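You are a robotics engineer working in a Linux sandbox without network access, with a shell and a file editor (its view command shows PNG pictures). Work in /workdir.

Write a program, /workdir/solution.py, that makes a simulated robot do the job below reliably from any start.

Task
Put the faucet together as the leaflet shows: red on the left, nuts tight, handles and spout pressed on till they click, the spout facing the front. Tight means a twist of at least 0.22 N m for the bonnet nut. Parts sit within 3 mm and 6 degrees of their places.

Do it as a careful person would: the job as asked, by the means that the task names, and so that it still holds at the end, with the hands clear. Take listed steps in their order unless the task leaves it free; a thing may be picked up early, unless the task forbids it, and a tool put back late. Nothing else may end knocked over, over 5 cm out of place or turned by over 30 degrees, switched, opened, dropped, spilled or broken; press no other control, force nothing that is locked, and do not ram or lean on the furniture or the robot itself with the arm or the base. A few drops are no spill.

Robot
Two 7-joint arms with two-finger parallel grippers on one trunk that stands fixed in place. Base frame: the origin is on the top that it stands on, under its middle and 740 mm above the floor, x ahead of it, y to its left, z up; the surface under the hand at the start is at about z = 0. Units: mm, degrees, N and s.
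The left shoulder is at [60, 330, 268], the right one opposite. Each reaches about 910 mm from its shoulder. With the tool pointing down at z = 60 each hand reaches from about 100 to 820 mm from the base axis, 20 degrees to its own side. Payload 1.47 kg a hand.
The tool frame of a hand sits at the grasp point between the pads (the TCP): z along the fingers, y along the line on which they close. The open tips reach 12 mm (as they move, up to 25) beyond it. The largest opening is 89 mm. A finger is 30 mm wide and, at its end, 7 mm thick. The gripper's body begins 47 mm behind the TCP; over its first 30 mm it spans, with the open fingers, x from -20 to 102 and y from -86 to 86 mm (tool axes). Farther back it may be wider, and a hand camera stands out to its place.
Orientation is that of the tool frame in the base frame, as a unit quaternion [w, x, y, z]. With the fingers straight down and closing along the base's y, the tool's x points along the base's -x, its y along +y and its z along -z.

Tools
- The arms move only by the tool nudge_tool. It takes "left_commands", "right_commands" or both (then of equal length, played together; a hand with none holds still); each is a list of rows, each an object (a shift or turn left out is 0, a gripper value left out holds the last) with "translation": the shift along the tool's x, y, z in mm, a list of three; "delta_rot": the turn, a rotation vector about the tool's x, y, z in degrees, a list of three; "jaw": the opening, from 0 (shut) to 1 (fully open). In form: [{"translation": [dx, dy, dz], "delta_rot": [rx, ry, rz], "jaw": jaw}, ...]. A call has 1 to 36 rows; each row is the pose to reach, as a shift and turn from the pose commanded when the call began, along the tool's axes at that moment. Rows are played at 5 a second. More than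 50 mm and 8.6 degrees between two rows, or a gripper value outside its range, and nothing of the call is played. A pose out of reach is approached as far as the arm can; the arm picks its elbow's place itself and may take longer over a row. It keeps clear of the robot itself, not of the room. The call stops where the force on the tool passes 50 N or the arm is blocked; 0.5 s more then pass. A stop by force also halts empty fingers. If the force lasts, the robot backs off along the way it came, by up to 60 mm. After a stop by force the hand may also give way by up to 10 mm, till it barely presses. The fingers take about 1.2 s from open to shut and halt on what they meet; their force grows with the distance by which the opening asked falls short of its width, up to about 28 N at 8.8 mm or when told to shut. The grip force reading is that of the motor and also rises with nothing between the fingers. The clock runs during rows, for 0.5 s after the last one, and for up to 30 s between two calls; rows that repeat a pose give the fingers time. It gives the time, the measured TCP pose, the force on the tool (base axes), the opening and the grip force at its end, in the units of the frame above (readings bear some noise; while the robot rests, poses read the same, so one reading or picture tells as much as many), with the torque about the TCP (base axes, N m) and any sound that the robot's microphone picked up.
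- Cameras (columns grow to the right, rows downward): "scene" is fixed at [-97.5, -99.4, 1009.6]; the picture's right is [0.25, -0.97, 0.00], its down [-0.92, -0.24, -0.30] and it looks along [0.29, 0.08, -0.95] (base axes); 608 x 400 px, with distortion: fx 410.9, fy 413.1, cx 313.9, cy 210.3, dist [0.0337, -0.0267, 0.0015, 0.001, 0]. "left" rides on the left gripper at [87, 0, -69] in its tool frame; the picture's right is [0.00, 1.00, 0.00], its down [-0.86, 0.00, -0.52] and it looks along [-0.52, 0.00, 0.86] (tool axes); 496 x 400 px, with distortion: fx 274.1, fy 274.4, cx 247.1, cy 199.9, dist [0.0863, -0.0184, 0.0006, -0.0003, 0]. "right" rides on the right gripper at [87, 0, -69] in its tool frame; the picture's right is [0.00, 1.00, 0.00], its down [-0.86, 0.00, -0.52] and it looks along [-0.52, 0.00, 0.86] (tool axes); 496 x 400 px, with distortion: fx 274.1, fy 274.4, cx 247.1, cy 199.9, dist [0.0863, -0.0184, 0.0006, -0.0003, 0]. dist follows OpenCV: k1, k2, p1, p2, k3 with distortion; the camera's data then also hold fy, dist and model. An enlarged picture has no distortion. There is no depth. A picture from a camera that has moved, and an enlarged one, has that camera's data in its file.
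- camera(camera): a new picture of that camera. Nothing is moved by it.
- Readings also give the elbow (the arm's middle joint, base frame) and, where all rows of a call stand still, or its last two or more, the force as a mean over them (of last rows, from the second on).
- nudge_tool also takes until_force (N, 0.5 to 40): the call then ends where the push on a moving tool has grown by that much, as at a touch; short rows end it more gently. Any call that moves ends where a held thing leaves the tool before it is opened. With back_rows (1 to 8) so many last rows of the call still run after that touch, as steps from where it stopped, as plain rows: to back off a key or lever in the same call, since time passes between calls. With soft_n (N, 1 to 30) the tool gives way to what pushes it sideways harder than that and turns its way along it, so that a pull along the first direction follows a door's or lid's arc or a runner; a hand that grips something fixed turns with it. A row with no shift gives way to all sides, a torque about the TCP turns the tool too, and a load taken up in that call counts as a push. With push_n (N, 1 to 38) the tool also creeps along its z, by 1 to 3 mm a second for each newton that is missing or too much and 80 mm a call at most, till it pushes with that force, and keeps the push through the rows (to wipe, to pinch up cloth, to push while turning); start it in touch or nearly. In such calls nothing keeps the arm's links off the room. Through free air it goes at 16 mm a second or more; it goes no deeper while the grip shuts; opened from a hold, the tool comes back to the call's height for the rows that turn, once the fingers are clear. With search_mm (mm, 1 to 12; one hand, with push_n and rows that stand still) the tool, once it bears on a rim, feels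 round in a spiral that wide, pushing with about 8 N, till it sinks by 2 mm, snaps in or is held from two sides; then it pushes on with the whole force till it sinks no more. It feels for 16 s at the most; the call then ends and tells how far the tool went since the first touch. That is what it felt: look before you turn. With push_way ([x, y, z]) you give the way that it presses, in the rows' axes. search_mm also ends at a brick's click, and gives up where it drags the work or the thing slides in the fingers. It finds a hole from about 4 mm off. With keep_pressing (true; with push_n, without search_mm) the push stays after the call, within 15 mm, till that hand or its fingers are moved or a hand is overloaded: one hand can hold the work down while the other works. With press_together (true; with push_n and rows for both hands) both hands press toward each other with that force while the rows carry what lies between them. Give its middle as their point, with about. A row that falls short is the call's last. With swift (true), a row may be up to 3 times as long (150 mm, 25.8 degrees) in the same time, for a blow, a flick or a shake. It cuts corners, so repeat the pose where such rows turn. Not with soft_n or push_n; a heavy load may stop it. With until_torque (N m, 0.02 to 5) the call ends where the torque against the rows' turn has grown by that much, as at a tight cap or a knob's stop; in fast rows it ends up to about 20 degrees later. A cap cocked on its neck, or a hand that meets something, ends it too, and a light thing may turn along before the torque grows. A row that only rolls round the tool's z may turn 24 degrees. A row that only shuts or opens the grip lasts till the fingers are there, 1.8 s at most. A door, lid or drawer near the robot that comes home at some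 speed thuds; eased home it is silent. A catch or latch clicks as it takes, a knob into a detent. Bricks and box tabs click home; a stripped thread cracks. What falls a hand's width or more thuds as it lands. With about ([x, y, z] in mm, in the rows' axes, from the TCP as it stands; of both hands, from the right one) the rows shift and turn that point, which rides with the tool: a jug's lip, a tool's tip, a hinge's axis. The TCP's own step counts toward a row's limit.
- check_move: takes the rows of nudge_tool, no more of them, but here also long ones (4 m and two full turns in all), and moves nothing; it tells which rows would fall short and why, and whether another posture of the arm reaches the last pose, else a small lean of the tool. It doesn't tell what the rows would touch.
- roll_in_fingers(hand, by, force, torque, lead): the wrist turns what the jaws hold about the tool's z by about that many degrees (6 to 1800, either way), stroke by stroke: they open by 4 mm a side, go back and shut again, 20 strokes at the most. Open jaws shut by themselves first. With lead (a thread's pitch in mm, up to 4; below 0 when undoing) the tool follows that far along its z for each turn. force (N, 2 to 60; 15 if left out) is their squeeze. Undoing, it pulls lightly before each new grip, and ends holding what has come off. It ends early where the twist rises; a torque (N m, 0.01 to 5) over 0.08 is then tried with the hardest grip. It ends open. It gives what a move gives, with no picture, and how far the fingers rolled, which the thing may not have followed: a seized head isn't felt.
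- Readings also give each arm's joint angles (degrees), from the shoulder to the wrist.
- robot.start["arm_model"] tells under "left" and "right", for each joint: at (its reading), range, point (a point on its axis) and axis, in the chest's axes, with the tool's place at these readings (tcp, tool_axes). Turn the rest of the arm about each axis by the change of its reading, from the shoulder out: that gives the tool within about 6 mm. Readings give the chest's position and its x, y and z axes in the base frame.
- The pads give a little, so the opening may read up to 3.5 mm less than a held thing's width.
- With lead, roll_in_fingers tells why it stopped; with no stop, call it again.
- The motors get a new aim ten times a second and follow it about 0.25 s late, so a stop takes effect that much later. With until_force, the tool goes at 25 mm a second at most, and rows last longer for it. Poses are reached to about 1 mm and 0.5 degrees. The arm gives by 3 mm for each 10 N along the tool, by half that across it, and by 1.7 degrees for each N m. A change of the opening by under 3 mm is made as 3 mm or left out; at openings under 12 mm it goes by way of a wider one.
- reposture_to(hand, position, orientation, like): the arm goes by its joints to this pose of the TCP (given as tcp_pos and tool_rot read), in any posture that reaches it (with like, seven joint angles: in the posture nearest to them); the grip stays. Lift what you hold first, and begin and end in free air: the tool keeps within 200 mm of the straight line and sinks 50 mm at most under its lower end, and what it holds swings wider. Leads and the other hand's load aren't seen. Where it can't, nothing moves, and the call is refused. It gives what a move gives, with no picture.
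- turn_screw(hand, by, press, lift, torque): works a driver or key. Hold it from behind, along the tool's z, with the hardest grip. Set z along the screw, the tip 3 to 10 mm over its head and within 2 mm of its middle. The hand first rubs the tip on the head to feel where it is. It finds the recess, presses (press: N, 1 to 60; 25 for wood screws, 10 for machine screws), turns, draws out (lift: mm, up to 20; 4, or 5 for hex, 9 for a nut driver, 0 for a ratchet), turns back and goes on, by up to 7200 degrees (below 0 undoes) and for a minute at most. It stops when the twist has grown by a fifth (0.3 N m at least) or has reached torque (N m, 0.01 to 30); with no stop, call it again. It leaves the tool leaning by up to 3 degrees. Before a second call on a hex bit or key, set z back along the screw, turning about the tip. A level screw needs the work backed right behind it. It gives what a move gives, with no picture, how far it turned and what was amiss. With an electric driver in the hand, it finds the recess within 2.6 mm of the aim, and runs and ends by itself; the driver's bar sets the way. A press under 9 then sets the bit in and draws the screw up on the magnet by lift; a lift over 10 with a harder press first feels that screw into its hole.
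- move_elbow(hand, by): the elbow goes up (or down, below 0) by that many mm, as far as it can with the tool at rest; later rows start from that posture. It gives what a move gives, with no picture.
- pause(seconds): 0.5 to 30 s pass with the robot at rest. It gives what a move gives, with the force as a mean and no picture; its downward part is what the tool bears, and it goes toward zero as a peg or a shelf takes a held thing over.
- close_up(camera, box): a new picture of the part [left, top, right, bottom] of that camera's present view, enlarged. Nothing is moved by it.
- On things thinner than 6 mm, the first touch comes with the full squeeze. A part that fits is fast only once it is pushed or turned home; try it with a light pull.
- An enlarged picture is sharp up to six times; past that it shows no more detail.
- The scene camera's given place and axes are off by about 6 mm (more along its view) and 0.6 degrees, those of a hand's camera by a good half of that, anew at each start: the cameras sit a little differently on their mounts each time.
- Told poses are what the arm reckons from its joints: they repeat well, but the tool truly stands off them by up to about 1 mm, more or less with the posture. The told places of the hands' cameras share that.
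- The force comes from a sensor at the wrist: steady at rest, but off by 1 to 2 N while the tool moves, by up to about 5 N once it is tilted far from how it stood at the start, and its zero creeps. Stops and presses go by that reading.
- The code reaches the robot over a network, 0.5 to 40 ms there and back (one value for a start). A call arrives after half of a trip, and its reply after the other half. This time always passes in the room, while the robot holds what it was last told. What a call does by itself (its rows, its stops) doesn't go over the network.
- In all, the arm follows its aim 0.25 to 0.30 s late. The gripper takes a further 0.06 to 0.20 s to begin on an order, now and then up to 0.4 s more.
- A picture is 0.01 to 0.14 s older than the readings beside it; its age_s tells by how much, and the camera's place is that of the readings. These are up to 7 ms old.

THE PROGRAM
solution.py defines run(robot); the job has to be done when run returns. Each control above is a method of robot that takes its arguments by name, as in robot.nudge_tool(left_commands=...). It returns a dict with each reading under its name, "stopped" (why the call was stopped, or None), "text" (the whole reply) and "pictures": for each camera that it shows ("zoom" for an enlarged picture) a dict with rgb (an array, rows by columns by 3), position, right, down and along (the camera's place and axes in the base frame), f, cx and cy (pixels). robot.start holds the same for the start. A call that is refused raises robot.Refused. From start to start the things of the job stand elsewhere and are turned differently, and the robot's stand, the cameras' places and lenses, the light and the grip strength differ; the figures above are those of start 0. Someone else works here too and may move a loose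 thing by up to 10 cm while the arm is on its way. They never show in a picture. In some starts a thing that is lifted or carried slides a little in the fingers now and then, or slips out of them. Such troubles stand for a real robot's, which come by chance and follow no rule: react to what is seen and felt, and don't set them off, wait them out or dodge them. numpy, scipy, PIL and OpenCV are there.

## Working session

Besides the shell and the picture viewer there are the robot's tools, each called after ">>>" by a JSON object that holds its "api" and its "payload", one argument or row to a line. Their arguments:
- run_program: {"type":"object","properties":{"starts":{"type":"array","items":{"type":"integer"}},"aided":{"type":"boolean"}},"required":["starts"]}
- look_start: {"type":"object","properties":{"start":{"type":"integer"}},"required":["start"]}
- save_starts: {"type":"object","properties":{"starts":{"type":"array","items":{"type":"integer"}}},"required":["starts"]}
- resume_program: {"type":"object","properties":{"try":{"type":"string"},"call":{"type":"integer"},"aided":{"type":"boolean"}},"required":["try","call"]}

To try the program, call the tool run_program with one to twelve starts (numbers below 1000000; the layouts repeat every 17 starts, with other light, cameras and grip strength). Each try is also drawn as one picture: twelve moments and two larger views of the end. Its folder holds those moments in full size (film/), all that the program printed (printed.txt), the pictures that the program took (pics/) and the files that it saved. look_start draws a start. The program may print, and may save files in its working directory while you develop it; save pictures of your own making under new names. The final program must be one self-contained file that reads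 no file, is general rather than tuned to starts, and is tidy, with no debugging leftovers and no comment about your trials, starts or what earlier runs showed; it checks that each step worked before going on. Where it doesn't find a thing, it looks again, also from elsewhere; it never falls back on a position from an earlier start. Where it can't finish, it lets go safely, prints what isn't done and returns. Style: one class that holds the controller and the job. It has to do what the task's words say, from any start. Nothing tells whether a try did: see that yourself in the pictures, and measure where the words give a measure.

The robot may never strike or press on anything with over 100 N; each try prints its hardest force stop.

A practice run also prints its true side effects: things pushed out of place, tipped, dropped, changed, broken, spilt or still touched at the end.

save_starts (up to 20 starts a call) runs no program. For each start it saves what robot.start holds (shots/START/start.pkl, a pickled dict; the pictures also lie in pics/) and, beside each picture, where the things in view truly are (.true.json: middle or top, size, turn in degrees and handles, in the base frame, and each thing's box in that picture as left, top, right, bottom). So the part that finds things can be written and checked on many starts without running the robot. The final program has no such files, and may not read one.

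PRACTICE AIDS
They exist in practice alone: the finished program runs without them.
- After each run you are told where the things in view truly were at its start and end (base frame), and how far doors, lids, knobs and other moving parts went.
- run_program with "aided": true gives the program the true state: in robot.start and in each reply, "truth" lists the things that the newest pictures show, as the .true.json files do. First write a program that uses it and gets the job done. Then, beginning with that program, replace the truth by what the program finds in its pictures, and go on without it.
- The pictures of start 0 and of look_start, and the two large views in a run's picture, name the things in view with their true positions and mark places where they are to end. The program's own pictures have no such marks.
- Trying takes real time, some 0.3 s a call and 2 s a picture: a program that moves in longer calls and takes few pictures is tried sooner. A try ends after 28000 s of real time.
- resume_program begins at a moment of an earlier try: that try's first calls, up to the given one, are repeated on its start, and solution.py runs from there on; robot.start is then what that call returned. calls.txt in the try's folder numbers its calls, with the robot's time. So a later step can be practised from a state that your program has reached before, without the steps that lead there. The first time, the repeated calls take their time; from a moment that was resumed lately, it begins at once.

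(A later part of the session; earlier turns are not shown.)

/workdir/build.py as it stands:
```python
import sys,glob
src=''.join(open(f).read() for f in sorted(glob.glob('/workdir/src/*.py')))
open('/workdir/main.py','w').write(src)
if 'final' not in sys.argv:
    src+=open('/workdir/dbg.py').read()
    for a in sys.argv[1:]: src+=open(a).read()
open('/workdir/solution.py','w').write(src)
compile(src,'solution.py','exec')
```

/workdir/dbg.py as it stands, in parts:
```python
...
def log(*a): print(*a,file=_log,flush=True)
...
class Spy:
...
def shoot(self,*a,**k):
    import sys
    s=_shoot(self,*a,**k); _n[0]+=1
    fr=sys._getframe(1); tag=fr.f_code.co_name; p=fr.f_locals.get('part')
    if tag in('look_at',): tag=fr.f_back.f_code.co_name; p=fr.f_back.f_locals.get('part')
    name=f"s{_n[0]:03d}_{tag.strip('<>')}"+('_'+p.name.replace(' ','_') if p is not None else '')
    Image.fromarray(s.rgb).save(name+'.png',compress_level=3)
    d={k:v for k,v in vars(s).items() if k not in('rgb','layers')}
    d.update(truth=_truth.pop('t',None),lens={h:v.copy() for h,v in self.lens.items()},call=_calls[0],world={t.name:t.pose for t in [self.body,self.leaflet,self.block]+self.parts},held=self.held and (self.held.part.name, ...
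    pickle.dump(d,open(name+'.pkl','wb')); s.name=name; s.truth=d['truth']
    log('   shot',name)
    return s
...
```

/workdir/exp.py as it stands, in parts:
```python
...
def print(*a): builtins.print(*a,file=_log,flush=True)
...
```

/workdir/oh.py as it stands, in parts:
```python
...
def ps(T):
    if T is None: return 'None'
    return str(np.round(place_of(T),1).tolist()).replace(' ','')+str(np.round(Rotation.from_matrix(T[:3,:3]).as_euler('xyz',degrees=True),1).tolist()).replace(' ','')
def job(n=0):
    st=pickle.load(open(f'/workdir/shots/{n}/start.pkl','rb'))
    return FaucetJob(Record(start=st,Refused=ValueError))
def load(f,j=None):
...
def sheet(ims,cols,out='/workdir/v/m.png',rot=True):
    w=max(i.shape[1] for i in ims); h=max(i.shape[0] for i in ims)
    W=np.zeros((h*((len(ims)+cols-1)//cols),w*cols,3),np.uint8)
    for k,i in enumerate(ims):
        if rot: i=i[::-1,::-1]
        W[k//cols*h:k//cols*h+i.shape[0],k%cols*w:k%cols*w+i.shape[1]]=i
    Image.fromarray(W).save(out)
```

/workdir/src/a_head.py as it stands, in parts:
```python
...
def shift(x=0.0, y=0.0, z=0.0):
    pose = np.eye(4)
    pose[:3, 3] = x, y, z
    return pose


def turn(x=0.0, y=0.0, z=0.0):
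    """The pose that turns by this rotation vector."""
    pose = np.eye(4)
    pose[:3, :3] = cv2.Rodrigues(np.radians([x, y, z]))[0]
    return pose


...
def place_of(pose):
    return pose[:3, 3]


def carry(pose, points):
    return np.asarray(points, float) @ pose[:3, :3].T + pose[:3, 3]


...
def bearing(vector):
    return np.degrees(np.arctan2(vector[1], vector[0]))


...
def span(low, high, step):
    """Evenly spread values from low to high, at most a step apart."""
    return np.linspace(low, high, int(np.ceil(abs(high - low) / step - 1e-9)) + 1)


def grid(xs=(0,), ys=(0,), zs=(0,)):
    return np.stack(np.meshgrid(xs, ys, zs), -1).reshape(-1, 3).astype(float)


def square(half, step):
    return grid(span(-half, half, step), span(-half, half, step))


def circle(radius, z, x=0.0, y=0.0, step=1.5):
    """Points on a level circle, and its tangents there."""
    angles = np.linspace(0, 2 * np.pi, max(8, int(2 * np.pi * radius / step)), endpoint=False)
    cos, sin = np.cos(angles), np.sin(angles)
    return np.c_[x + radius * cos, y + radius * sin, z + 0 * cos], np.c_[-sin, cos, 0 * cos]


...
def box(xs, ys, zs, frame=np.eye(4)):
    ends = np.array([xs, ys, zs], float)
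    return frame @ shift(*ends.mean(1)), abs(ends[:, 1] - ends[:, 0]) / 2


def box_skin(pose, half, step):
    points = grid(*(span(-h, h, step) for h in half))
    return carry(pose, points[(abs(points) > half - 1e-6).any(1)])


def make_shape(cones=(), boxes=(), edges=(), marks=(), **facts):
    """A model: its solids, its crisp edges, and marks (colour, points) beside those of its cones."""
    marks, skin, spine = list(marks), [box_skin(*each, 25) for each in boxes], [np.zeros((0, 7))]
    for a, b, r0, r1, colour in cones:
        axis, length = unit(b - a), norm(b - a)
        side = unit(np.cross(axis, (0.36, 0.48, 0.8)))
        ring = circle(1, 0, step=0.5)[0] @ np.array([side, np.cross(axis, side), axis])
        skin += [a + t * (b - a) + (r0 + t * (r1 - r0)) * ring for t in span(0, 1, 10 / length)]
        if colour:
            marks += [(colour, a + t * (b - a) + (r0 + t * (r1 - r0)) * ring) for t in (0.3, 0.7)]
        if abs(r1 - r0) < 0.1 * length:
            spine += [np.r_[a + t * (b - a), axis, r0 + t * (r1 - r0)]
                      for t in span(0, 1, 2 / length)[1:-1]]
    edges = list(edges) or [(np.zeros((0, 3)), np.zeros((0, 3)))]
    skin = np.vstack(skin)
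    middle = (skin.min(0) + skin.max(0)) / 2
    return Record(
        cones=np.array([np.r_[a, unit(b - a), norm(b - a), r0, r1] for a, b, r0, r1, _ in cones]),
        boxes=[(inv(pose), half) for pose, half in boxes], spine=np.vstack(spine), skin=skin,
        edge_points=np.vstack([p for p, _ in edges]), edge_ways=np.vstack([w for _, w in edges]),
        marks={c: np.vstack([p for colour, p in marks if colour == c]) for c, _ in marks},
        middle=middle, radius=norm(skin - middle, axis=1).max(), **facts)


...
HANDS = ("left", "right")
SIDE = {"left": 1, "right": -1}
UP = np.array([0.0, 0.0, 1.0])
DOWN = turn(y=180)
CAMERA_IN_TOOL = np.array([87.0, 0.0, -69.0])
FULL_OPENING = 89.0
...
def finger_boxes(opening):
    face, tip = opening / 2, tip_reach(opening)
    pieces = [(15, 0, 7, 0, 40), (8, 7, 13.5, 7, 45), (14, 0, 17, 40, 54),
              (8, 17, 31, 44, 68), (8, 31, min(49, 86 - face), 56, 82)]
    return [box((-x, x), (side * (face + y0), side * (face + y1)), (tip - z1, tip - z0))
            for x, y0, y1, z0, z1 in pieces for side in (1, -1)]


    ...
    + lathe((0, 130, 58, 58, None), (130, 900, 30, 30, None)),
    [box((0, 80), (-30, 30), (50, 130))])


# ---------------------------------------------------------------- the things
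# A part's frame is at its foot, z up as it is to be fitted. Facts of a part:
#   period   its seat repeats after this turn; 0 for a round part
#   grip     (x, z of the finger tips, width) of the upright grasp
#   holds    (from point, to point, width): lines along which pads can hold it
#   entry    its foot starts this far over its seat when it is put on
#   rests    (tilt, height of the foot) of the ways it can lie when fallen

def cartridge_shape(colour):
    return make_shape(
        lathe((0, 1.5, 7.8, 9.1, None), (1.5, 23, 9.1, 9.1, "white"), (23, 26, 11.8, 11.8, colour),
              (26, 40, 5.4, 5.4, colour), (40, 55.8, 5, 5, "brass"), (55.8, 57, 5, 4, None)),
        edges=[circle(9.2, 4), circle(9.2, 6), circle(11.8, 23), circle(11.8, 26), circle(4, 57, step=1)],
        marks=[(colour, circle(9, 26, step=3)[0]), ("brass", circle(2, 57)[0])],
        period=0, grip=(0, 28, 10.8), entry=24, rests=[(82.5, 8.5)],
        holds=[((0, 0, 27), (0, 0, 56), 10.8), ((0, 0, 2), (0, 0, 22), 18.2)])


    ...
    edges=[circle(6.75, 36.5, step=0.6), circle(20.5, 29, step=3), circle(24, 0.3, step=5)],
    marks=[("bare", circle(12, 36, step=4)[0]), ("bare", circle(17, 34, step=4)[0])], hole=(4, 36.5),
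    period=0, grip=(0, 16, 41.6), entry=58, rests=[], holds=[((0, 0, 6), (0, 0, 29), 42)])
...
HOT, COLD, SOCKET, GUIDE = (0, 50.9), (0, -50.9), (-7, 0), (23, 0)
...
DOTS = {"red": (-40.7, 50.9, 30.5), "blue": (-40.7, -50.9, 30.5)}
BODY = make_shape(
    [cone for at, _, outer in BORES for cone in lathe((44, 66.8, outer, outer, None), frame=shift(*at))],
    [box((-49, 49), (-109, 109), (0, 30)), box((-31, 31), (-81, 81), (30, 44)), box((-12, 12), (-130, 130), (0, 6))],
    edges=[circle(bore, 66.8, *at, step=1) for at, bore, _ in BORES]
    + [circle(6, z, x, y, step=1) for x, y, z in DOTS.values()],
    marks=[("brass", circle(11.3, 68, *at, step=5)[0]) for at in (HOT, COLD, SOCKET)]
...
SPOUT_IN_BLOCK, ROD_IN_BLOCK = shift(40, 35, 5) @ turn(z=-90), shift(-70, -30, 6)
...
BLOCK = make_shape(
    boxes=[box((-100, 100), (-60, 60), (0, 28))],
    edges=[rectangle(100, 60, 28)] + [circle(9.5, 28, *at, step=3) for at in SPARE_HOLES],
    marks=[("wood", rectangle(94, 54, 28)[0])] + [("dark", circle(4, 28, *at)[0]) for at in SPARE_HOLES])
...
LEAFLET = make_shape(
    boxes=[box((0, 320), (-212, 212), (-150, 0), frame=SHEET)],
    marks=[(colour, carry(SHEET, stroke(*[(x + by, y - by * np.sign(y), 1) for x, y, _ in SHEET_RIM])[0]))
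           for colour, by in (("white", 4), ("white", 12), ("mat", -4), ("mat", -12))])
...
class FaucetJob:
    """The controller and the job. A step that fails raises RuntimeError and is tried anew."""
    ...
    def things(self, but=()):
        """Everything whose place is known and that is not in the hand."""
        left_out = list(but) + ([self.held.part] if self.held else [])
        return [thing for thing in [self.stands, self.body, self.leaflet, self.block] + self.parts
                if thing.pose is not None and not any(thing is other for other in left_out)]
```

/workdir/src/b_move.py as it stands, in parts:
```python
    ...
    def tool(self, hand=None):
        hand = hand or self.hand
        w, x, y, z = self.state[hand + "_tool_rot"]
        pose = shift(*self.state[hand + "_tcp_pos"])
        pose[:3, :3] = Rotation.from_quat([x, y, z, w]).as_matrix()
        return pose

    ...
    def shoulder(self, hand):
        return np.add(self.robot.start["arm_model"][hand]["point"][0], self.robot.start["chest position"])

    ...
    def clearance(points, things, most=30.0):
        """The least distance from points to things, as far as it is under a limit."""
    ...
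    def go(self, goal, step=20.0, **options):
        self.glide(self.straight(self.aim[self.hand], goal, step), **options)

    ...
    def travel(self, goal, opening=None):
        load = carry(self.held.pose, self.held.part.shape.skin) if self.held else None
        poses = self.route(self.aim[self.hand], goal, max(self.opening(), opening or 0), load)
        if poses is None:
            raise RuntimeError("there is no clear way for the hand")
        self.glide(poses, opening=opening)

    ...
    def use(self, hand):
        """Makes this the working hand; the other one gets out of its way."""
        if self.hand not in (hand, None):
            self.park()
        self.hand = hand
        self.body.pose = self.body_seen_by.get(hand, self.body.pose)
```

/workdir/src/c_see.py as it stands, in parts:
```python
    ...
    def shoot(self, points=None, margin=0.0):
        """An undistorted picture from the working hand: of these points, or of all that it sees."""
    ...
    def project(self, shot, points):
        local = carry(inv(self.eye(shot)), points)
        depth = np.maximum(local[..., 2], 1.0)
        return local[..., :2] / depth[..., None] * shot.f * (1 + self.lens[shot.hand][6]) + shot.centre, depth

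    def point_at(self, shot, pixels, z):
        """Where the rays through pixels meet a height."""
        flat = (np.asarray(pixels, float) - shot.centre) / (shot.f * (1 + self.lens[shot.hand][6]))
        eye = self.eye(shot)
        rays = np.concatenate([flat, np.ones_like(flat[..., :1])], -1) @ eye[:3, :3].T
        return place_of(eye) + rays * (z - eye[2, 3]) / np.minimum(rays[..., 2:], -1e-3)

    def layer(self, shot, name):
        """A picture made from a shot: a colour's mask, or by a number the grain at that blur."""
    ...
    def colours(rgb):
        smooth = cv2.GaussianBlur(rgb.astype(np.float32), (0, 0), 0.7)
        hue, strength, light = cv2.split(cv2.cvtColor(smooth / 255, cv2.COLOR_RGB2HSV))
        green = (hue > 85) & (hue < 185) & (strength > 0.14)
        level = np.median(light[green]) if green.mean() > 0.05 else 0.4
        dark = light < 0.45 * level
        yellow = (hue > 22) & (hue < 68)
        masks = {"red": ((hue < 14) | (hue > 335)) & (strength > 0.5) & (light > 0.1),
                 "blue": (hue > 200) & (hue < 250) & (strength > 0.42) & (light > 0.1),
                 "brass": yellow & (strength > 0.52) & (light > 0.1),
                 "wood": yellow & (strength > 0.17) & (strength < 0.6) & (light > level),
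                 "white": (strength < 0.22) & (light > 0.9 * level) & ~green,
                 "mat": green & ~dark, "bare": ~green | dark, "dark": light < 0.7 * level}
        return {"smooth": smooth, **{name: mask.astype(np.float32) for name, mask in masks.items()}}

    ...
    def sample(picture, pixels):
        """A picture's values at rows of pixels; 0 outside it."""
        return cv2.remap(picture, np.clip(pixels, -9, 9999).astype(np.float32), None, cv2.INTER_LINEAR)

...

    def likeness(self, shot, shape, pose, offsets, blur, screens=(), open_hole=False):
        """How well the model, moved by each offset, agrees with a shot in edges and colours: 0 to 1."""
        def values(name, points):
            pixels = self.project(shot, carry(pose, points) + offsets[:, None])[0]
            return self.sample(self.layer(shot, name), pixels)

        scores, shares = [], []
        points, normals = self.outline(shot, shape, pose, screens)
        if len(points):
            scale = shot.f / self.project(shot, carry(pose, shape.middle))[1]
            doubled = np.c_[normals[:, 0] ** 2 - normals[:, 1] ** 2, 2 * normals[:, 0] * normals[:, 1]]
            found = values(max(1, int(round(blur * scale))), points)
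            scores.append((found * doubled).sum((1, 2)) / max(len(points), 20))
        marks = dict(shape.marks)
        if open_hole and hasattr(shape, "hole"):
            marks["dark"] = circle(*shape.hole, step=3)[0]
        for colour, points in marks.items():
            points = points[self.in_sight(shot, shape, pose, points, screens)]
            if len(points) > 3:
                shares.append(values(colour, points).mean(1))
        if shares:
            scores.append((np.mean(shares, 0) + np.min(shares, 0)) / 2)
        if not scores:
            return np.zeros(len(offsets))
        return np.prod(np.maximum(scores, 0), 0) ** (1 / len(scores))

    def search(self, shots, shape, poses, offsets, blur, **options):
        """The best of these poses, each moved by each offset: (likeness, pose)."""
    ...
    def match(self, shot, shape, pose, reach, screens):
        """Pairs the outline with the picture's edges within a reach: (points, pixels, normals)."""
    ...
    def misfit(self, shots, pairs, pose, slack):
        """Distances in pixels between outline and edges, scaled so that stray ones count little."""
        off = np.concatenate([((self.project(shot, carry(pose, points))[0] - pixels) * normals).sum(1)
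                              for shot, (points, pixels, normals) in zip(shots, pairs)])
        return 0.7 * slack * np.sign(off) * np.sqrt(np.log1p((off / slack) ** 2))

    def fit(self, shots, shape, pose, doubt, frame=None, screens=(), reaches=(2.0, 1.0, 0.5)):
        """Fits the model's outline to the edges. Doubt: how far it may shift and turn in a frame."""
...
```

View /workdir/v/m.png

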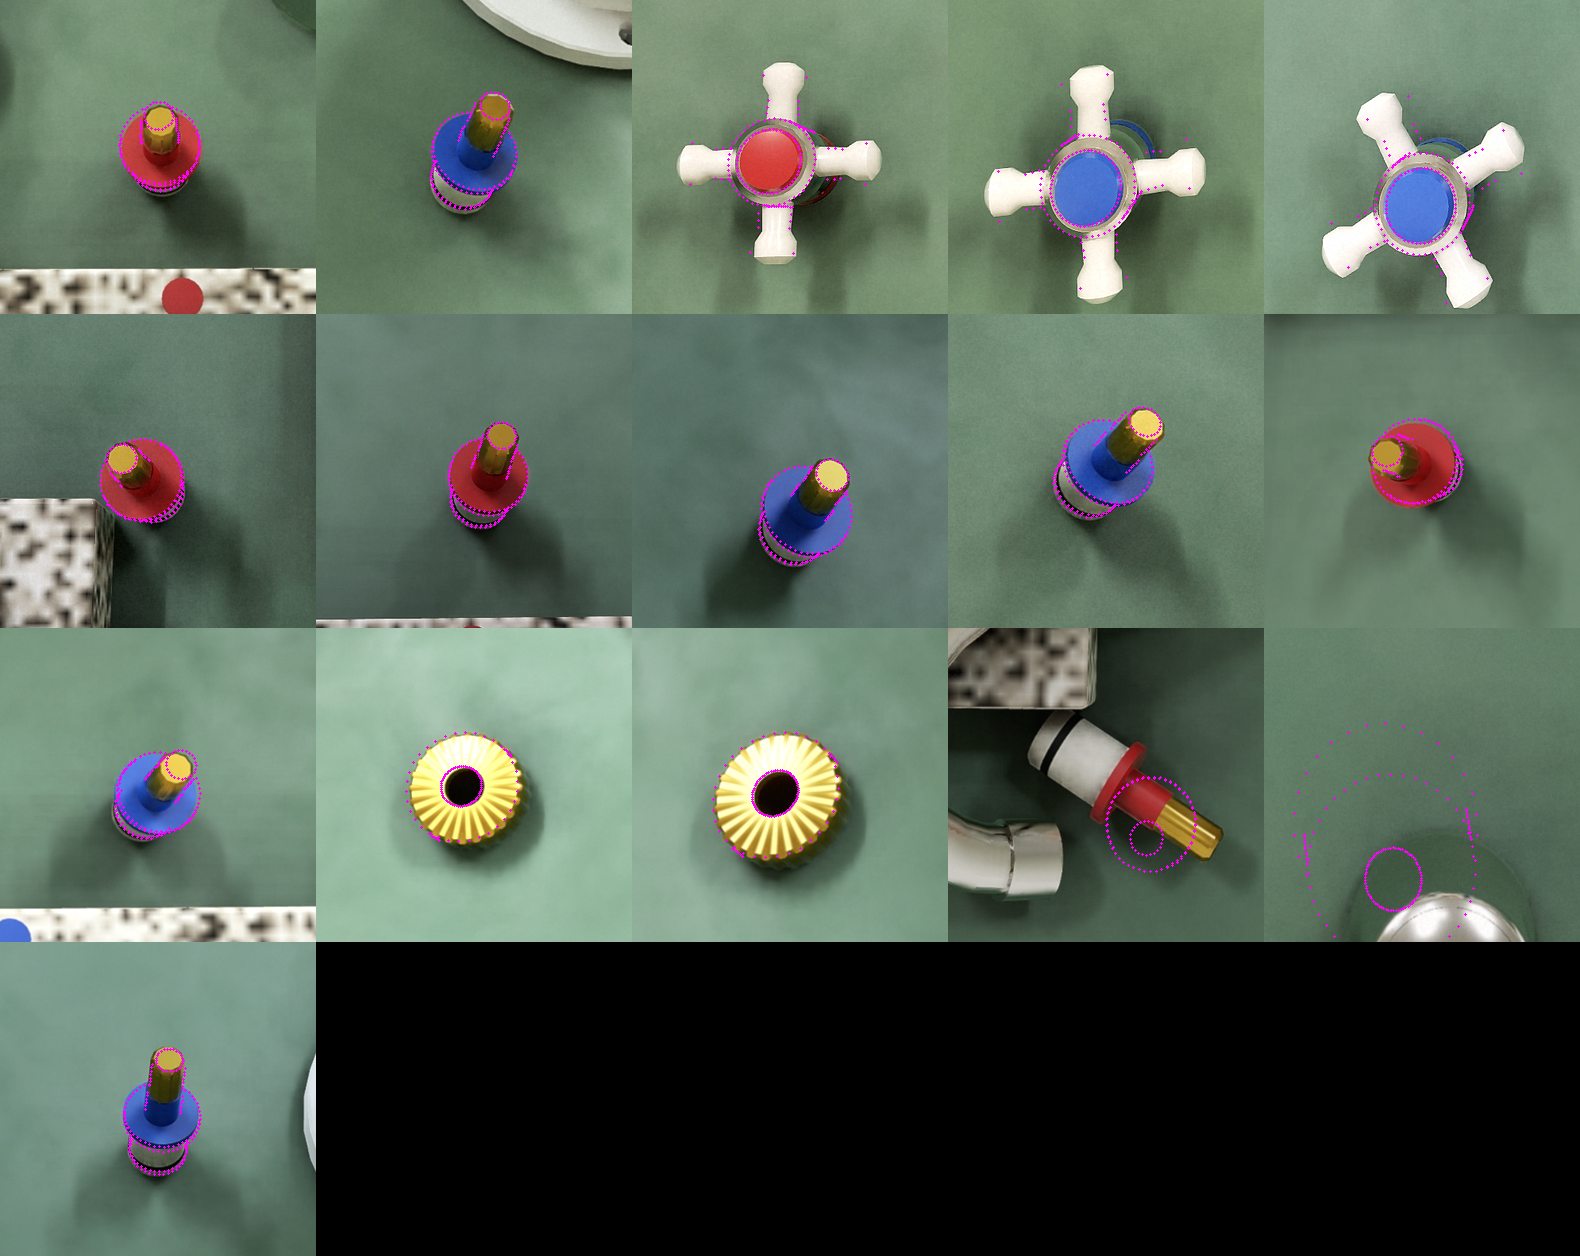

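```bash
cd /workdir && python3 - <<'EOF'
import re
a=open('src/a_head.py').read()
a=a.replace('(1.5, 23, 9.1, 9.1, "white")','(1.5, 23, 9.1, 9.1, None)')
a=a.replace('("bare", circle(12, 36, step=4)[0]), ("bare", circle(17, 34, step=4)[0])','("plain", circle(11, 36, step=4)[0]), ("plain", circle(15, 34.6, step=4)[0])')
a=a.replace("""        skin += [a + t * (b - a) + (r0 + t * (r1 - r0)) * ring for t in span(0, 1, 10 / length)]
""","""        pieces.append(np.vstack([a + t * (b - a) + (r0 + t * (r1 - r0)) * ring for t in span(0, 1, 10 / length)]))
""")
a=a.replace("marks, skin, spine = list(marks)","marks, pieces, spine = list(marks)").replace("skin = np.vstack(skin)","skin = np.vstack(pieces)").replace("spine=np.vstack(spine), skin=skin,","spine=np.vstack(spine), skin=skin, pieces=pieces,")
open('src/a_head.py','w').write(a)
c=open('src/c_see.py').read()
c=c.replace('''"brass": yellow & (strength > 0.52) & (light > 0.1),''','''"brass": yellow & (strength > np.interp(light, (0.94, 1), (0.52, 0.28))) & (light > 0.1),''')
c=c.replace('''"mat": green & ~dark, "bare": ~green | dark, "dark": light < 0.7 * level}''','''"mat": green & ~dark, "plain": ~green & (strength < 0.4), "dark": light < 0.7 * level}''')
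open('src/c_see.py','w').write(c)
EOF
cat > t1.py <<'EOF'
from oh import *
j=job()
ims=[]
for n,k in ((1,0),(2,4),(3,2),(4,0),(7,3),(9,1),(13,5),(6,4),(8,1)):
    s=load(sorted(glob.glob(f'runs/012_start{n}/s*_run.png'))[k])
    im=np.full(s.rgb.shape,90,np.uint8)
    for name,col in dict(mat=(0,120,0),white=(255,255,255),wood=(200,150,100),brass=(255,255,0),red=(255,0,0),blue=(0,0,255)).items():
        im[j.layer(s,name)>0]=col
    ims.append(im)
sheet(ims,3)
print([t for t in s.truth if 'leaf' in t['name']])
EOF
python3 t1.py; grep -c . v/truth.txt; head -c 1500 v/truth.txt
```

```text
[]
236
START 0 [448.0, 115.7, 287.5] [424.9, -251.9, 320.2] [-0.3, 0.0, 268.1] [ -97.5  -99.4 1009.6] 410.9 274.1 (400, 496, 3) (400, 608, 3)
    bonnet nut [137.0, -233.0, 7.0] [34.0, 34.0, 14.0] -98.0 0 [0.0, 14.0]
    bonnet nut [257.0, -159.0, 7.0] [34.0, 34.0, 14.0] -119.0 0 [0.0, 14.0]
    cold cartridge [161.0, 274.0, 28.0] [24.0, 24.0, 57.0] 174.0 0 [0.0, 57.0]
    cold handle [344.0, -281.0, 16.0] [56.0, 56.0, 31.0] -123.0 0 [0.0, 31.0]
    drilled block [375.0, 246.0, 14.0] [200.0, 120.0, 28.0] -72.0 0 [0.0, 28.0]
    faucet spout [382.0, 207.0, 84.0] [34.0, 113.0, 158.0] -72.0 1 [4.0, 164.0]
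    hot cartridge [284.0, -5.0, 28.0] [24.0, 24.0, 57.0] 160.0 0 [0.0, 57.0]
    hot handle [369.0, -370.0, 16.0] [56.0, 56.0, 31.0] -88.0 0 [0.0, 31.0]
    leaflet [602.0, -75.0, 133.0] [420.0, 193.0, 265.0] -87.0 0 [0.0, 265.0]
    lift rod [327.0, 302.0, 66.0] [14.0, 14.0, 119.0] -72.0 3 [6.0, 125.0]
    spout collar [430.0, -221.0, 12.0] [39.0, 39.0, 24.0] -44.0 0 [0.0, 24.0]
    trim bell [217.0, 51.0, 18.0] [48.0, 48.0, 36.0] -128.0 0 [0.0, 37.0]
    trim bell [240.0, -87.0, 18.0] [48.0, 48.0, 36.0] -48.0 0 [0.0, 37.0]
START 1 [462.0, 28.2, 372.5] [220.0, -697.3, 299.3] [-0.0, 0.2, 267.8] [-120.   223.9  988.4] 394.8 274.1 (400, 496, 3) (400, 608, 3)
    bonnet nut [220.0, -435.0, 7.0] [34.0, 34.0, 14.0] 49.0 0 [0.0, 14.0]
    bonnet nut [223.0, -342.0, 7.0] [34.0, 34.0, 14.0] -115.0 0 [0.0, 14.0]
    cold cartridge [278.0, 162.0, 28.0] [24.0, 24.0, 57.0] -174.0 0 [0.0, 57.0]
  
```

View /workdir/v/m.png

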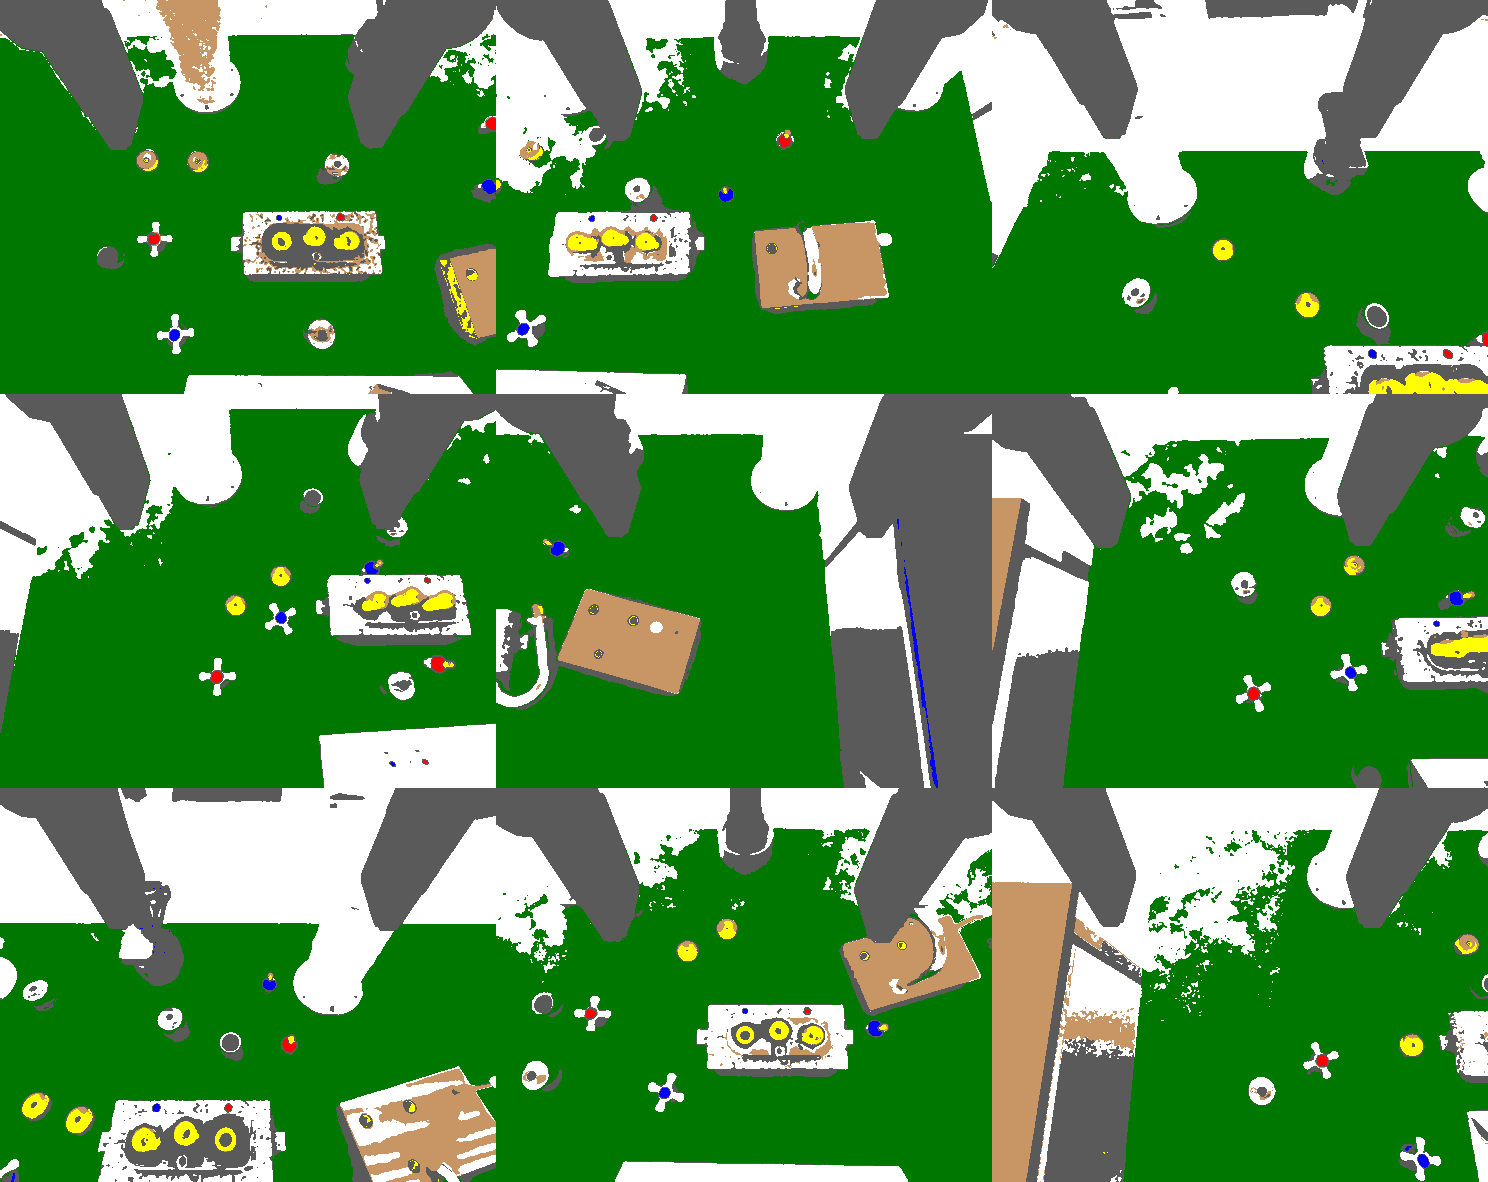

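```bash
cd /workdir && cat > t1.py <<'EOF'
from oh import *
j=job()
for n in (0,1,2,3,4,5,6,7,8,9,11,13):
  fs=sorted(glob.glob(f'runs/012_start{n}/s*_run.png'))
  for k in (0,4):
    s=load(fs[k]); sm=j.layer(s,'smooth')
    hsv=cv2.cvtColor(sm/255,cv2.COLOR_RGB2HSV)
    # dots
    P={}
    for c in('red','blue'):
        _,_,st,m=cv2.connectedComponentsWithStats(j.layer(s,c).astype(np.uint8)); P[c]=j.point_at(s,m[1:],30.5)
    best=(0,None)
    for a,b in product(P['red'],P['blue']):
        if abs(norm(a-b)-101.8)<8:
            T=shift(*(a+b)[:2]/2)@turn(z=bearing(a-b)-90)@shift(40.7)
            r=j.search([s],BODY,[T],square(3,1),1.0)
            if r[0]>best[0]: best=r
    T=best[1]
    px=j.project(s,carry(T,np.vstack([grid(span(-44,44,4),span(88,104,4),[30]),grid(span(-44,44,4),span(-104,-88,4),[30])])))[0]
    slab=j.sample(sm,px[None])[0]; slab=np.median(slab/slab[:,1:2],0)
    px=j.project(s,grid(span(130,260,5),span(-480,-300,5) if k==0 else span(-260,260,5)))[0]
    mat=j.sample(sm,px[None])[0]; mat=mat[mat[:,1]>90]
    w=sm[(hsv[...,1]<0.2)&(hsv[...,2]>0.55)&(sm[...,1]-sm[...,0]<8)]; w=np.median(w/w[:,1:2],0)
    m2=mat/slab
    print(n,s.hand,round(best[0],2),ps(T),'slab',np.round(slab*100),'white',np.round(w*100),'g-r',np.percentile(m2[:,1]-m2[:,0],[10,50]).round(),'g-b',np.percentile(m2[:,1]-m2[:,2],[5,50]).round())
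EOF
python3 t1.py
```

```text
0 right 0.86 [369.1,-41.8,0.0][0.0,0.0,-0.2] slab [103. 100.  91.] white [100. 100.  92.] g-r [24. 27.] g-b [ 8. 12.]
0 left 0.91 [367.0,-49.2,0.0][0.0,0.0,-0.0] slab [102. 100.  92.] white [100. 100.  93.] g-r [21. 26.] g-b [13. 17.]
1 right 0.9 [368.9,-149.6,0.0][0.0,0.0,0.6] slab [106. 100.  90.] white [104. 100.  89.] g-r [17. 27.] g-b [11. 14.]
1 left 0.9 [370.1,-150.8,0.0][0.0,0.0,0.2] slab [103. 100.  90.] white [101. 100.  91.] g-r [22. 25.] g-b [11. 14.]
2 right 0.92 [375.1,-196.1,0.0][0.0,0.0,-0.3] slab [104. 100.  96.] white [103. 100.  94.] g-r [19. 26.] g-b [ 7. 13.]
2 left 0.85 [370.7,-201.0,0.0][0.0,0.0,0.5] slab [104. 100.  96.] white [102. 100.  96.] g-r [22. 27.] g-b [ 8. 11.]
3 right 0.85 [368.7,48.9,0.0][0.0,0.0,0.3] slab [nan nan nan] white [100. 100.  93.] g-r [nan nan] g-b [nan nan]
3 left 0.89 [372.6,48.0,0.0][0.0,0.0,0.5] slab [103. 100.  96.] white [100. 100.  95.] g-r [23. 26.] g-b [ 9. 11.]
4 right 0.67 [316.1,0.8,0.0][0.0,0.0,0.5] slab [101. 100.  95.] white [ 99. 100.  96.] g-r [30. 33.] g-b [ 5. 11.]
4 left 0.87 [323.2,1.2,0.0][0.0,0.0,-0.4] slab [102. 100.  95.] white [100. 100.  96.] g-r [24. 30.] g-b [10. 15.]
5 right 0.79 [316.1,-5.0,0.0][0.0,0.0,-0.0] slab [104. 100.  96.] white [101. 100.  95.] g-r [26. 31.] g-b [3. 8.]
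5 left 0.91 [321.1,5.2,0.0][0.0,0.0,0.8] slab [104. 100.  97.] white [102. 100.  99.] g-r [22. 24.] g-b [7. 9.]
6 right 0.82 [370.9,47.8,0.0][0.0,0.0,0.2] slab [nan nan nan] white [102. 100.  95.] g-r [nan nan] g-b [nan nan]
6 left 0.87 [378.4,50.4,0.0][0.0,0.0,0.0] slab [106. 100.  94.] white [104. 100.  93.] g-r [-2. 25.] g-b [ 9. 12.]
7 right 0.92 [378.6,-246.0,0.0][0.0,0.0,-0.1] slab [101. 100.  98.] white [100. 100.  97.] g-r [11. 25.] g-b [3. 7.]
7 left 0.65 [374.1,-250.4,0.0][0.0,0.0,0.2] slab [101. 100.  97.] white [100. 100.  96.] g-r [24. 28.] g-b [7. 9.]
8 right 0.82 [366.5,-49.9,0.0][0.0,0.0,-0.2] slab [105. 100.  93.] white [103. 100.  93.] g-r [26. 29.] g-b [ 6. 11.]
8 left 0.91 [368.8,-52.2,0.0][0.0,0.0,0.1] slab [105. 100.  94.] white [102. 100.  95.] g-r [-12.  27.] g-b [10. 14.]
9 right 0.83 [371.5,-150.5,0.0][0.0,0.0,0.1] slab [101. 100.  94.] white [100. 100.  93.] g-r [28. 33.] g-b [ 8. 12.]
9 left 0.9 [367.0,-141.7,0.0][0.0,0.0,-0.1] slab [103. 100.  94.] white [101. 100.  94.] g-r [24. 28.] g-b [ 9. 12.]
11 right 0.82 [372.5,55.2,0.0][0.0,0.0,0.3] slab [nan nan nan] white [102. 100.  94.] g-r [nan nan] g-b [nan nan]
11 left 0.92 [372.8,51.2,0.0][0.0,0.0,0.1] slab [103. 100.  97.] white [101. 100.  96.] g-r [23. 26.] g-b [11. 13.]
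13 right 0.7 [315.6,101.5,0.0][0.0,0.0,0.1] slab [nan nan nan] white [100. 100.  95.] g-r [nan nan] g-b [nan nan]
13 left 0.81 [324.8,101.8,0.0][0.0,0.0,-0.3] slab [ 99. 100.  97.] white [ 97. 100.  99.] g-r [23. 26.] g-b [ 9. 13.]/workdir/t1.py:20: RuntimeWarning: invalid value encountered in divide
  slab=j.sample(sm,px[None])[0]; slab=np.median(slab/slab[:,1:2],0)
```

```bash
cd /workdir && python3 - <<'EOF'
c=open('src/c_see.py').read()
c=c.replace("green = (hue > 85) & (hue < 185) & (strength > 0.14)","green = (hue > 85) & (hue < 190) & ((strength > 0.14) | (smooth[..., 1] - smooth[..., 0] > 10))")
c=c.replace("np.interp(light, (0.94, 1), (0.52, 0.28))","np.interp(light, (0.6, 1), (0.5, 0.3))")
c=c.replace('"wood": yellow & (strength > 0.17) & (strength < 0.6) & (light > level)','"wood": yellow & (strength > 0.12) & (strength < 0.5) & (light > level)')
open('src/c_see.py','w').write(c)
a=open('src/a_head.py').read()
a=a.replace('''    [box((0, 80), (-30, 30), (50, 130))])
''','''    [box((0, 80), (-30, 30), (50, 130))])

# Where a hand looks at the bench: x, y toward its own side, lean of the tool.
STATIONS = [(400, 0, 18), (400, 280, 18), (190, 180, 0), (330, 540, 10), (520, 330, 30), (110, 520, 0)]
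# Views of the faucet body for a camera's calibration: yaw, shift along the tool's x and y, height.
CALIBRATION_VIEWS = [(-50, 0, 60, 330), (-110, 0, 0, 195), (-20, 30, -40, 195), (20, -30, 40, 195),
                     (110, 0, 0, 195), (50, 0, -60, 330)]
LENS_DOUBT = np.array([4, 4, 4, 0.6, 0.6, 0.6, 0.015])
# How far a fit may shift and turn a thing that stands, and one that has fallen.
STANDING, FALLEN = np.array([5, 5, 0, 0, 0, 5]), np.array([5, 5, 3, 6, 6, 6])
''')
a=a.replace("period=0, grip=(0, 28, 10.8), entry=24, rests=[(82.5, 8.5)],","period=0, grip=(0, 28, 10.8), entry=24, rests=[82, 60, 103],")
open('src/a_head.py','w').write(a)
EOF
cat > src/d_find.py <<'EOF'

    # ------------------------------------------------------------ finding things

    @staticmethod
    def view_of(point, away, yaw, lean):
        """The tool pose from which the camera has a point well in its picture."""
        sight = CAMERA_IN_TOOL + away * carry(turn(y=-18), UP)
        return shift(*point) @ turn(z=yaw) @ turn(y=lean) @ DOWN @ shift(*-sight)

    def look_from(self, x, y, lean):
        point = np.array([x, y * SIDE[self.hand], 0])
        self.travel(self.view_of(point, 490, 180 + 0.4 * bearing(point - self.shoulder(self.hand)), lean), FULL_OPENING)
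        return self.shoot()

    def blobs(self, shot, mask, z, least, most):
        """Places at a height of the patches over the bench whose area lies between two limits."""
        _, _, facts, middles = cv2.connectedComponentsWithStats(mask.astype(np.uint8))
        points = self.point_at(shot, middles[1:], z)
        areas = facts[1:, cv2.CC_STAT_AREA] * (self.project(shot, points)[1] / shot.f) ** 2
        return points[(areas > least) & (areas < most) & (abs(points[:, 0] - 350) < 380) & (abs(points[:, 1]) < 800)]

    def odd_spots(self, shot):
        """Places on the mat where the shot shows something that isn't a known thing."""
        mat = self.layer(shot, "mat").astype(np.uint8)
        odd = np.zeros_like(mat)
        wide = cv2.findNonZero(cv2.erode(mat, np.ones((9, 9))))
        if wide is None:
            return []
        cv2.fillConvexPoly(odd, cv2.convexHull(wide), 1)
        odd &= (mat == 0) & (norm(self.layer(shot, "smooth") - cv2.medianBlur(shot.rgb, 81), axis=2) > 30)
        pieces = [carry(thing.pose, piece) for thing in self.things() for piece in thing.shape.pieces]
        pieces += [carry(shot.tool, box_skin(pose, half + 3, 20)) for pose, half in finger_boxes(shot.opening)[:6]]
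        for piece in pieces:
            pixels, depth = self.project(shot, piece)
            if (depth > 25).sum() > 2:
                hull = cv2.convexHull(np.round(pixels[depth > 25]).astype(np.int32))
                cv2.polylines(cv2.fillConvexPoly(odd, hull, 0), [hull], True, 0, 5)
        odd = cv2.morphologyEx(odd, cv2.MORPH_CLOSE, np.ones((3, 3)))
        return self.blobs(shot, cv2.morphologyEx(odd, cv2.MORPH_OPEN, np.ones((3, 3))), 20, 90, 9000)

    def find_body(self):
        """Finds the faucet body by its red and blue dots."""
        for station in STATIONS:
            shot = self.look_from(*station)
            dots = product(*(self.blobs(shot, self.layer(shot, colour), z, 30, 250) for colour, (_, _, z) in DOTS.items()))
            poses = [shift(*red) @ turn(z=bearing(red - blue) - 90) @ inv(shift(*DOTS["red"]))
                     for red, blue in dots if abs(norm(red - blue) - 2 * HOT[1]) < 8]
            score, pose = self.search([shot], BODY, poses, square(3, 1), 1.0)
            if score > 0.5:
                return pose
        raise RuntimeError("the faucet body is not in sight")

    def calibrate(self):
        """Fits the working hand's camera, and the body's place for that hand, to views from all round."""
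        hand, rough, shots, pairs = self.hand, self.find_body(), [], []
        self.body.pose = rough
        ahead = 180 + bearing(place_of(rough) - self.shoulder(hand))
        for yaw, x, y, z in CALIBRATION_VIEWS:
            self.travel(shift(*place_of(rough)) @ turn(z=ahead + yaw) @ shift(x, y, z) @ DOWN)
            shot = self.shoot(carry(rough, BODY.edge_points), 14)
            seen = self.search([shot], BODY, [rough], square(14, 1), 1.0)[1]
            shots.append(shot)
            pairs.append(self.match(shot, BODY, self.fit([shot], BODY, seen, np.array([5, 5, 8, 1, 1, 2])), 0.5, ()))

        def body(x):
            self.lens[hand] = x[:7] * LENS_DOUBT
            return rough @ shift(x[7], x[8]) @ turn(z=x[9])

        x = np.zeros(10)
        for slack in (40.0, 2.0, 0.6):
            x = least_squares(lambda x: np.r_[self.misfit(shots, pairs, body(x), slack), x[:7]], x).x
            pairs = [self.match(shot, BODY, body(x), 0.5, ()) for shot in shots]
        if self.search(shots, BODY, [body(x)], grid(), 0.3)[0] < 0.6:
            raise RuntimeError("the views of the faucet body don't agree")
        self.body.pose = self.body_seen_by[hand] = body(x)

    def find_leaflet(self, shots):
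        poses = [shift(560) @ turn(z=yaw) for yaw in range(-24, 25, 6)]
        pose = self.search(shots, LEAFLET, poses, grid(span(-160, 160, 10), span(-450, 450, 25)), 1.0)[1]
        poses = [pose @ turn(z=yaw) for yaw in range(-5, 6)]
        self.leaflet.pose = self.search(shots, LEAFLET, poses, grid(span(-12, 12, 2), span(-40, 40, 4)), 1.0)[1]

    def find_block(self, shot):
        wood = cv2.morphologyEx(self.layer(shot, "wood"), cv2.MORPH_OPEN, np.ones((5, 5)))
        for x, y, _ in self.blobs(shot, cv2.morphologyEx(wood, cv2.MORPH_CLOSE, np.ones((25, 25))), 28, 14000, 40000):
            poses = [shift(x, y) @ turn(z=yaw) for yaw in range(0, 360, 3)]
            pose = self.fit([shot], BLOCK, self.search([shot], BLOCK, poses, square(30, 3), 3.0)[1], STANDING)
            score, pose = self.search([shot], BLOCK, [pose, pose @ turn(z=180)], grid(), 1.0)
            if score > 0.65:
                self.block.pose = pose

    def missing(self):
        return [part for part in self.parts if part.pose is None]

    def locate(self, shots, part, pose, reach=0.0, doubt=STANDING):
        """Searches round a pose for a part and fits it there: (likeness, pose)."""
        screens = self.things(but=[part, self.stands])
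        yaws = {0: [0], 90: range(-45, 45, 9), 360: range(-8, 9, 4)}[part.shape.period] if reach else [0]
        options = {"screens": screens, "open_hole": not part.placed and pose[2, 2] > 0.9}
        poses = [shift(*place_of(pose)) @ turn(z=yaw) @ shift(*-place_of(pose)) @ pose for yaw in yaws]
        pose = self.search(shots, part.shape, poses, square(reach, 1.5), 1.0, **options)[1]
        pose = self.fit(shots, part.shape, pose, doubt, screens=screens)
        return self.search(shots, part.shape, [pose], grid(), 0.5, **options)

    def is_free(self, part, pose):
        """Whether a part could be at this pose without lying inside something else."""
        return self.clearance(carry(pose, part.shape.skin), self.things(but=[part]), 0) > -4

    def identify(self, spot):
        """Takes a close look at a spot and notes the missing part that stands there."""
        shot = self.shoot(spot, 55)
        kinds = {id(part.shape): part for part in sorted(self.parts[-3::-1], key=lambda part: part.pose is None)}
        score, pose, part = max((self.locate([shot], part, shift(*spot[:2]), 24) + (part,) for part in kinds.values()),
                                key=lambda found: found[0])
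        if score > 0.68 and part.pose is None and self.is_free(part, pose):
            part.pose = pose

    def read(self, shot):
        """Notes the missing things that stand upright in a wide shot. Tells the spots that stay odd."""
        if self.block.pose is None:
            self.find_block(shot)
        for part, hole in ((self.spout, SPOUT_IN_BLOCK), (self.rod, ROD_IN_BLOCK)):
            if part.pose is None and self.block.pose is not None:
                pose = self.block.pose @ hole
                if self.frames(shot, carry(pose, part.shape.skin)):
                    score, pose = self.locate([self.shoot(carry(pose, part.shape.skin), 15)], part, pose, 3, LEANING)
                    part.pose = pose if score > 0.6 else None
        for spot in self.odd_spots(shot):
            if any(part.pose is None for part in self.parts[:-2]) and self.frames(shot, spot + square(28, 56)):
                self.identify(spot)
        return self.odd_spots(shot)

    def frames(self, shot, points):
        """Whether all these points lie inside a shot."""
        pixels = self.project(shot, points)[0]
        return (pixels > 0).all() and (pixels < shot.rgb.shape[1::-1]).all()

    def survey(self):
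        """Calibrates both cameras and looks over the bench."""
        for hand in HANDS:
            self.hand = hand
            self.go(shift(z=max(0, 360 - self.tool()[2, 3])) @ self.tool(), 40)
        shots = []
        for hand in HANDS:
            self.use(hand)
            self.calibrate()
            for station in STATIONS[:4]:
                shots.append(self.look_from(*station))
                self.read(shots[-1])
        self.find_leaflet(shots)
EOF
python3 - <<'EOF'
a=open('/workdir/src/a_head.py').read()
a=a.replace("""# How far a fit may shift and turn a thing that stands, and one that has fallen.
STANDING, FALLEN = np.array([5, 5, 0, 0, 0, 5]), np.array([5, 5, 3, 6, 6, 6])""","""# How far a fit may shift and turn a thing that stands, that leans in a hole, and that has fallen.
STANDING, LEANING, FALLEN = np.array([[5, 5, 0, 0, 0, 5], [3, 3, 0.3, 3, 3, 6], [5, 5, 3, 6, 6, 6]])""")
open('/workdir/src/a_head.py','w').write(a)
d=open('/workdir/dbg.py').read()
d=d.replace("if k not in('rgb','layers')","if k not in('rgb','layers','fingers')")
d+='''
def _wrap(name,after):
    f=getattr(FaucetJob,name,None)
    if f is None: return
    def g(self,*a,**k):
        t=time.time()
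        try: r=f(self,*a,**k)
        except RuntimeError as e: log(f' !{name}: {e}'); raise
        m=after(self,r,*a,**k)
        if m is not None: log(f' {name}',m,f'({time.time()-t:.1f}s)')
        return r
    setattr(FaucetJob,name,g)
def world(s): return ''.join(f'\\n     {t.name} {ps(t.pose)}' for t in [s.body,s.leaflet,s.block]+s.parts)
_wrap('calibrate',lambda s,r:f'{s.hand} {s.lens[s.hand]*[1,1,1,1,1,1,100]} {ps(s.body.pose)}')
_wrap('locate',lambda s,r,shots,part,pose,*a,**k:f'{part.name} {r[0]:.2f} {ps(r[1])} from {ps(pose)}' if r[0]>0.5 or not a or a[0]!=24 else None)
_wrap('survey',lambda s,r:world(s))
'''
open('/workdir/dbg.py','w').write(d)
EOF
cat > e_collect.py <<'EOF'
def run(robot):
    j=FaucetJob(Spy(robot))
    j.survey()
EOF
python3 build.py e_collect.py
```

```text
(no output)
```

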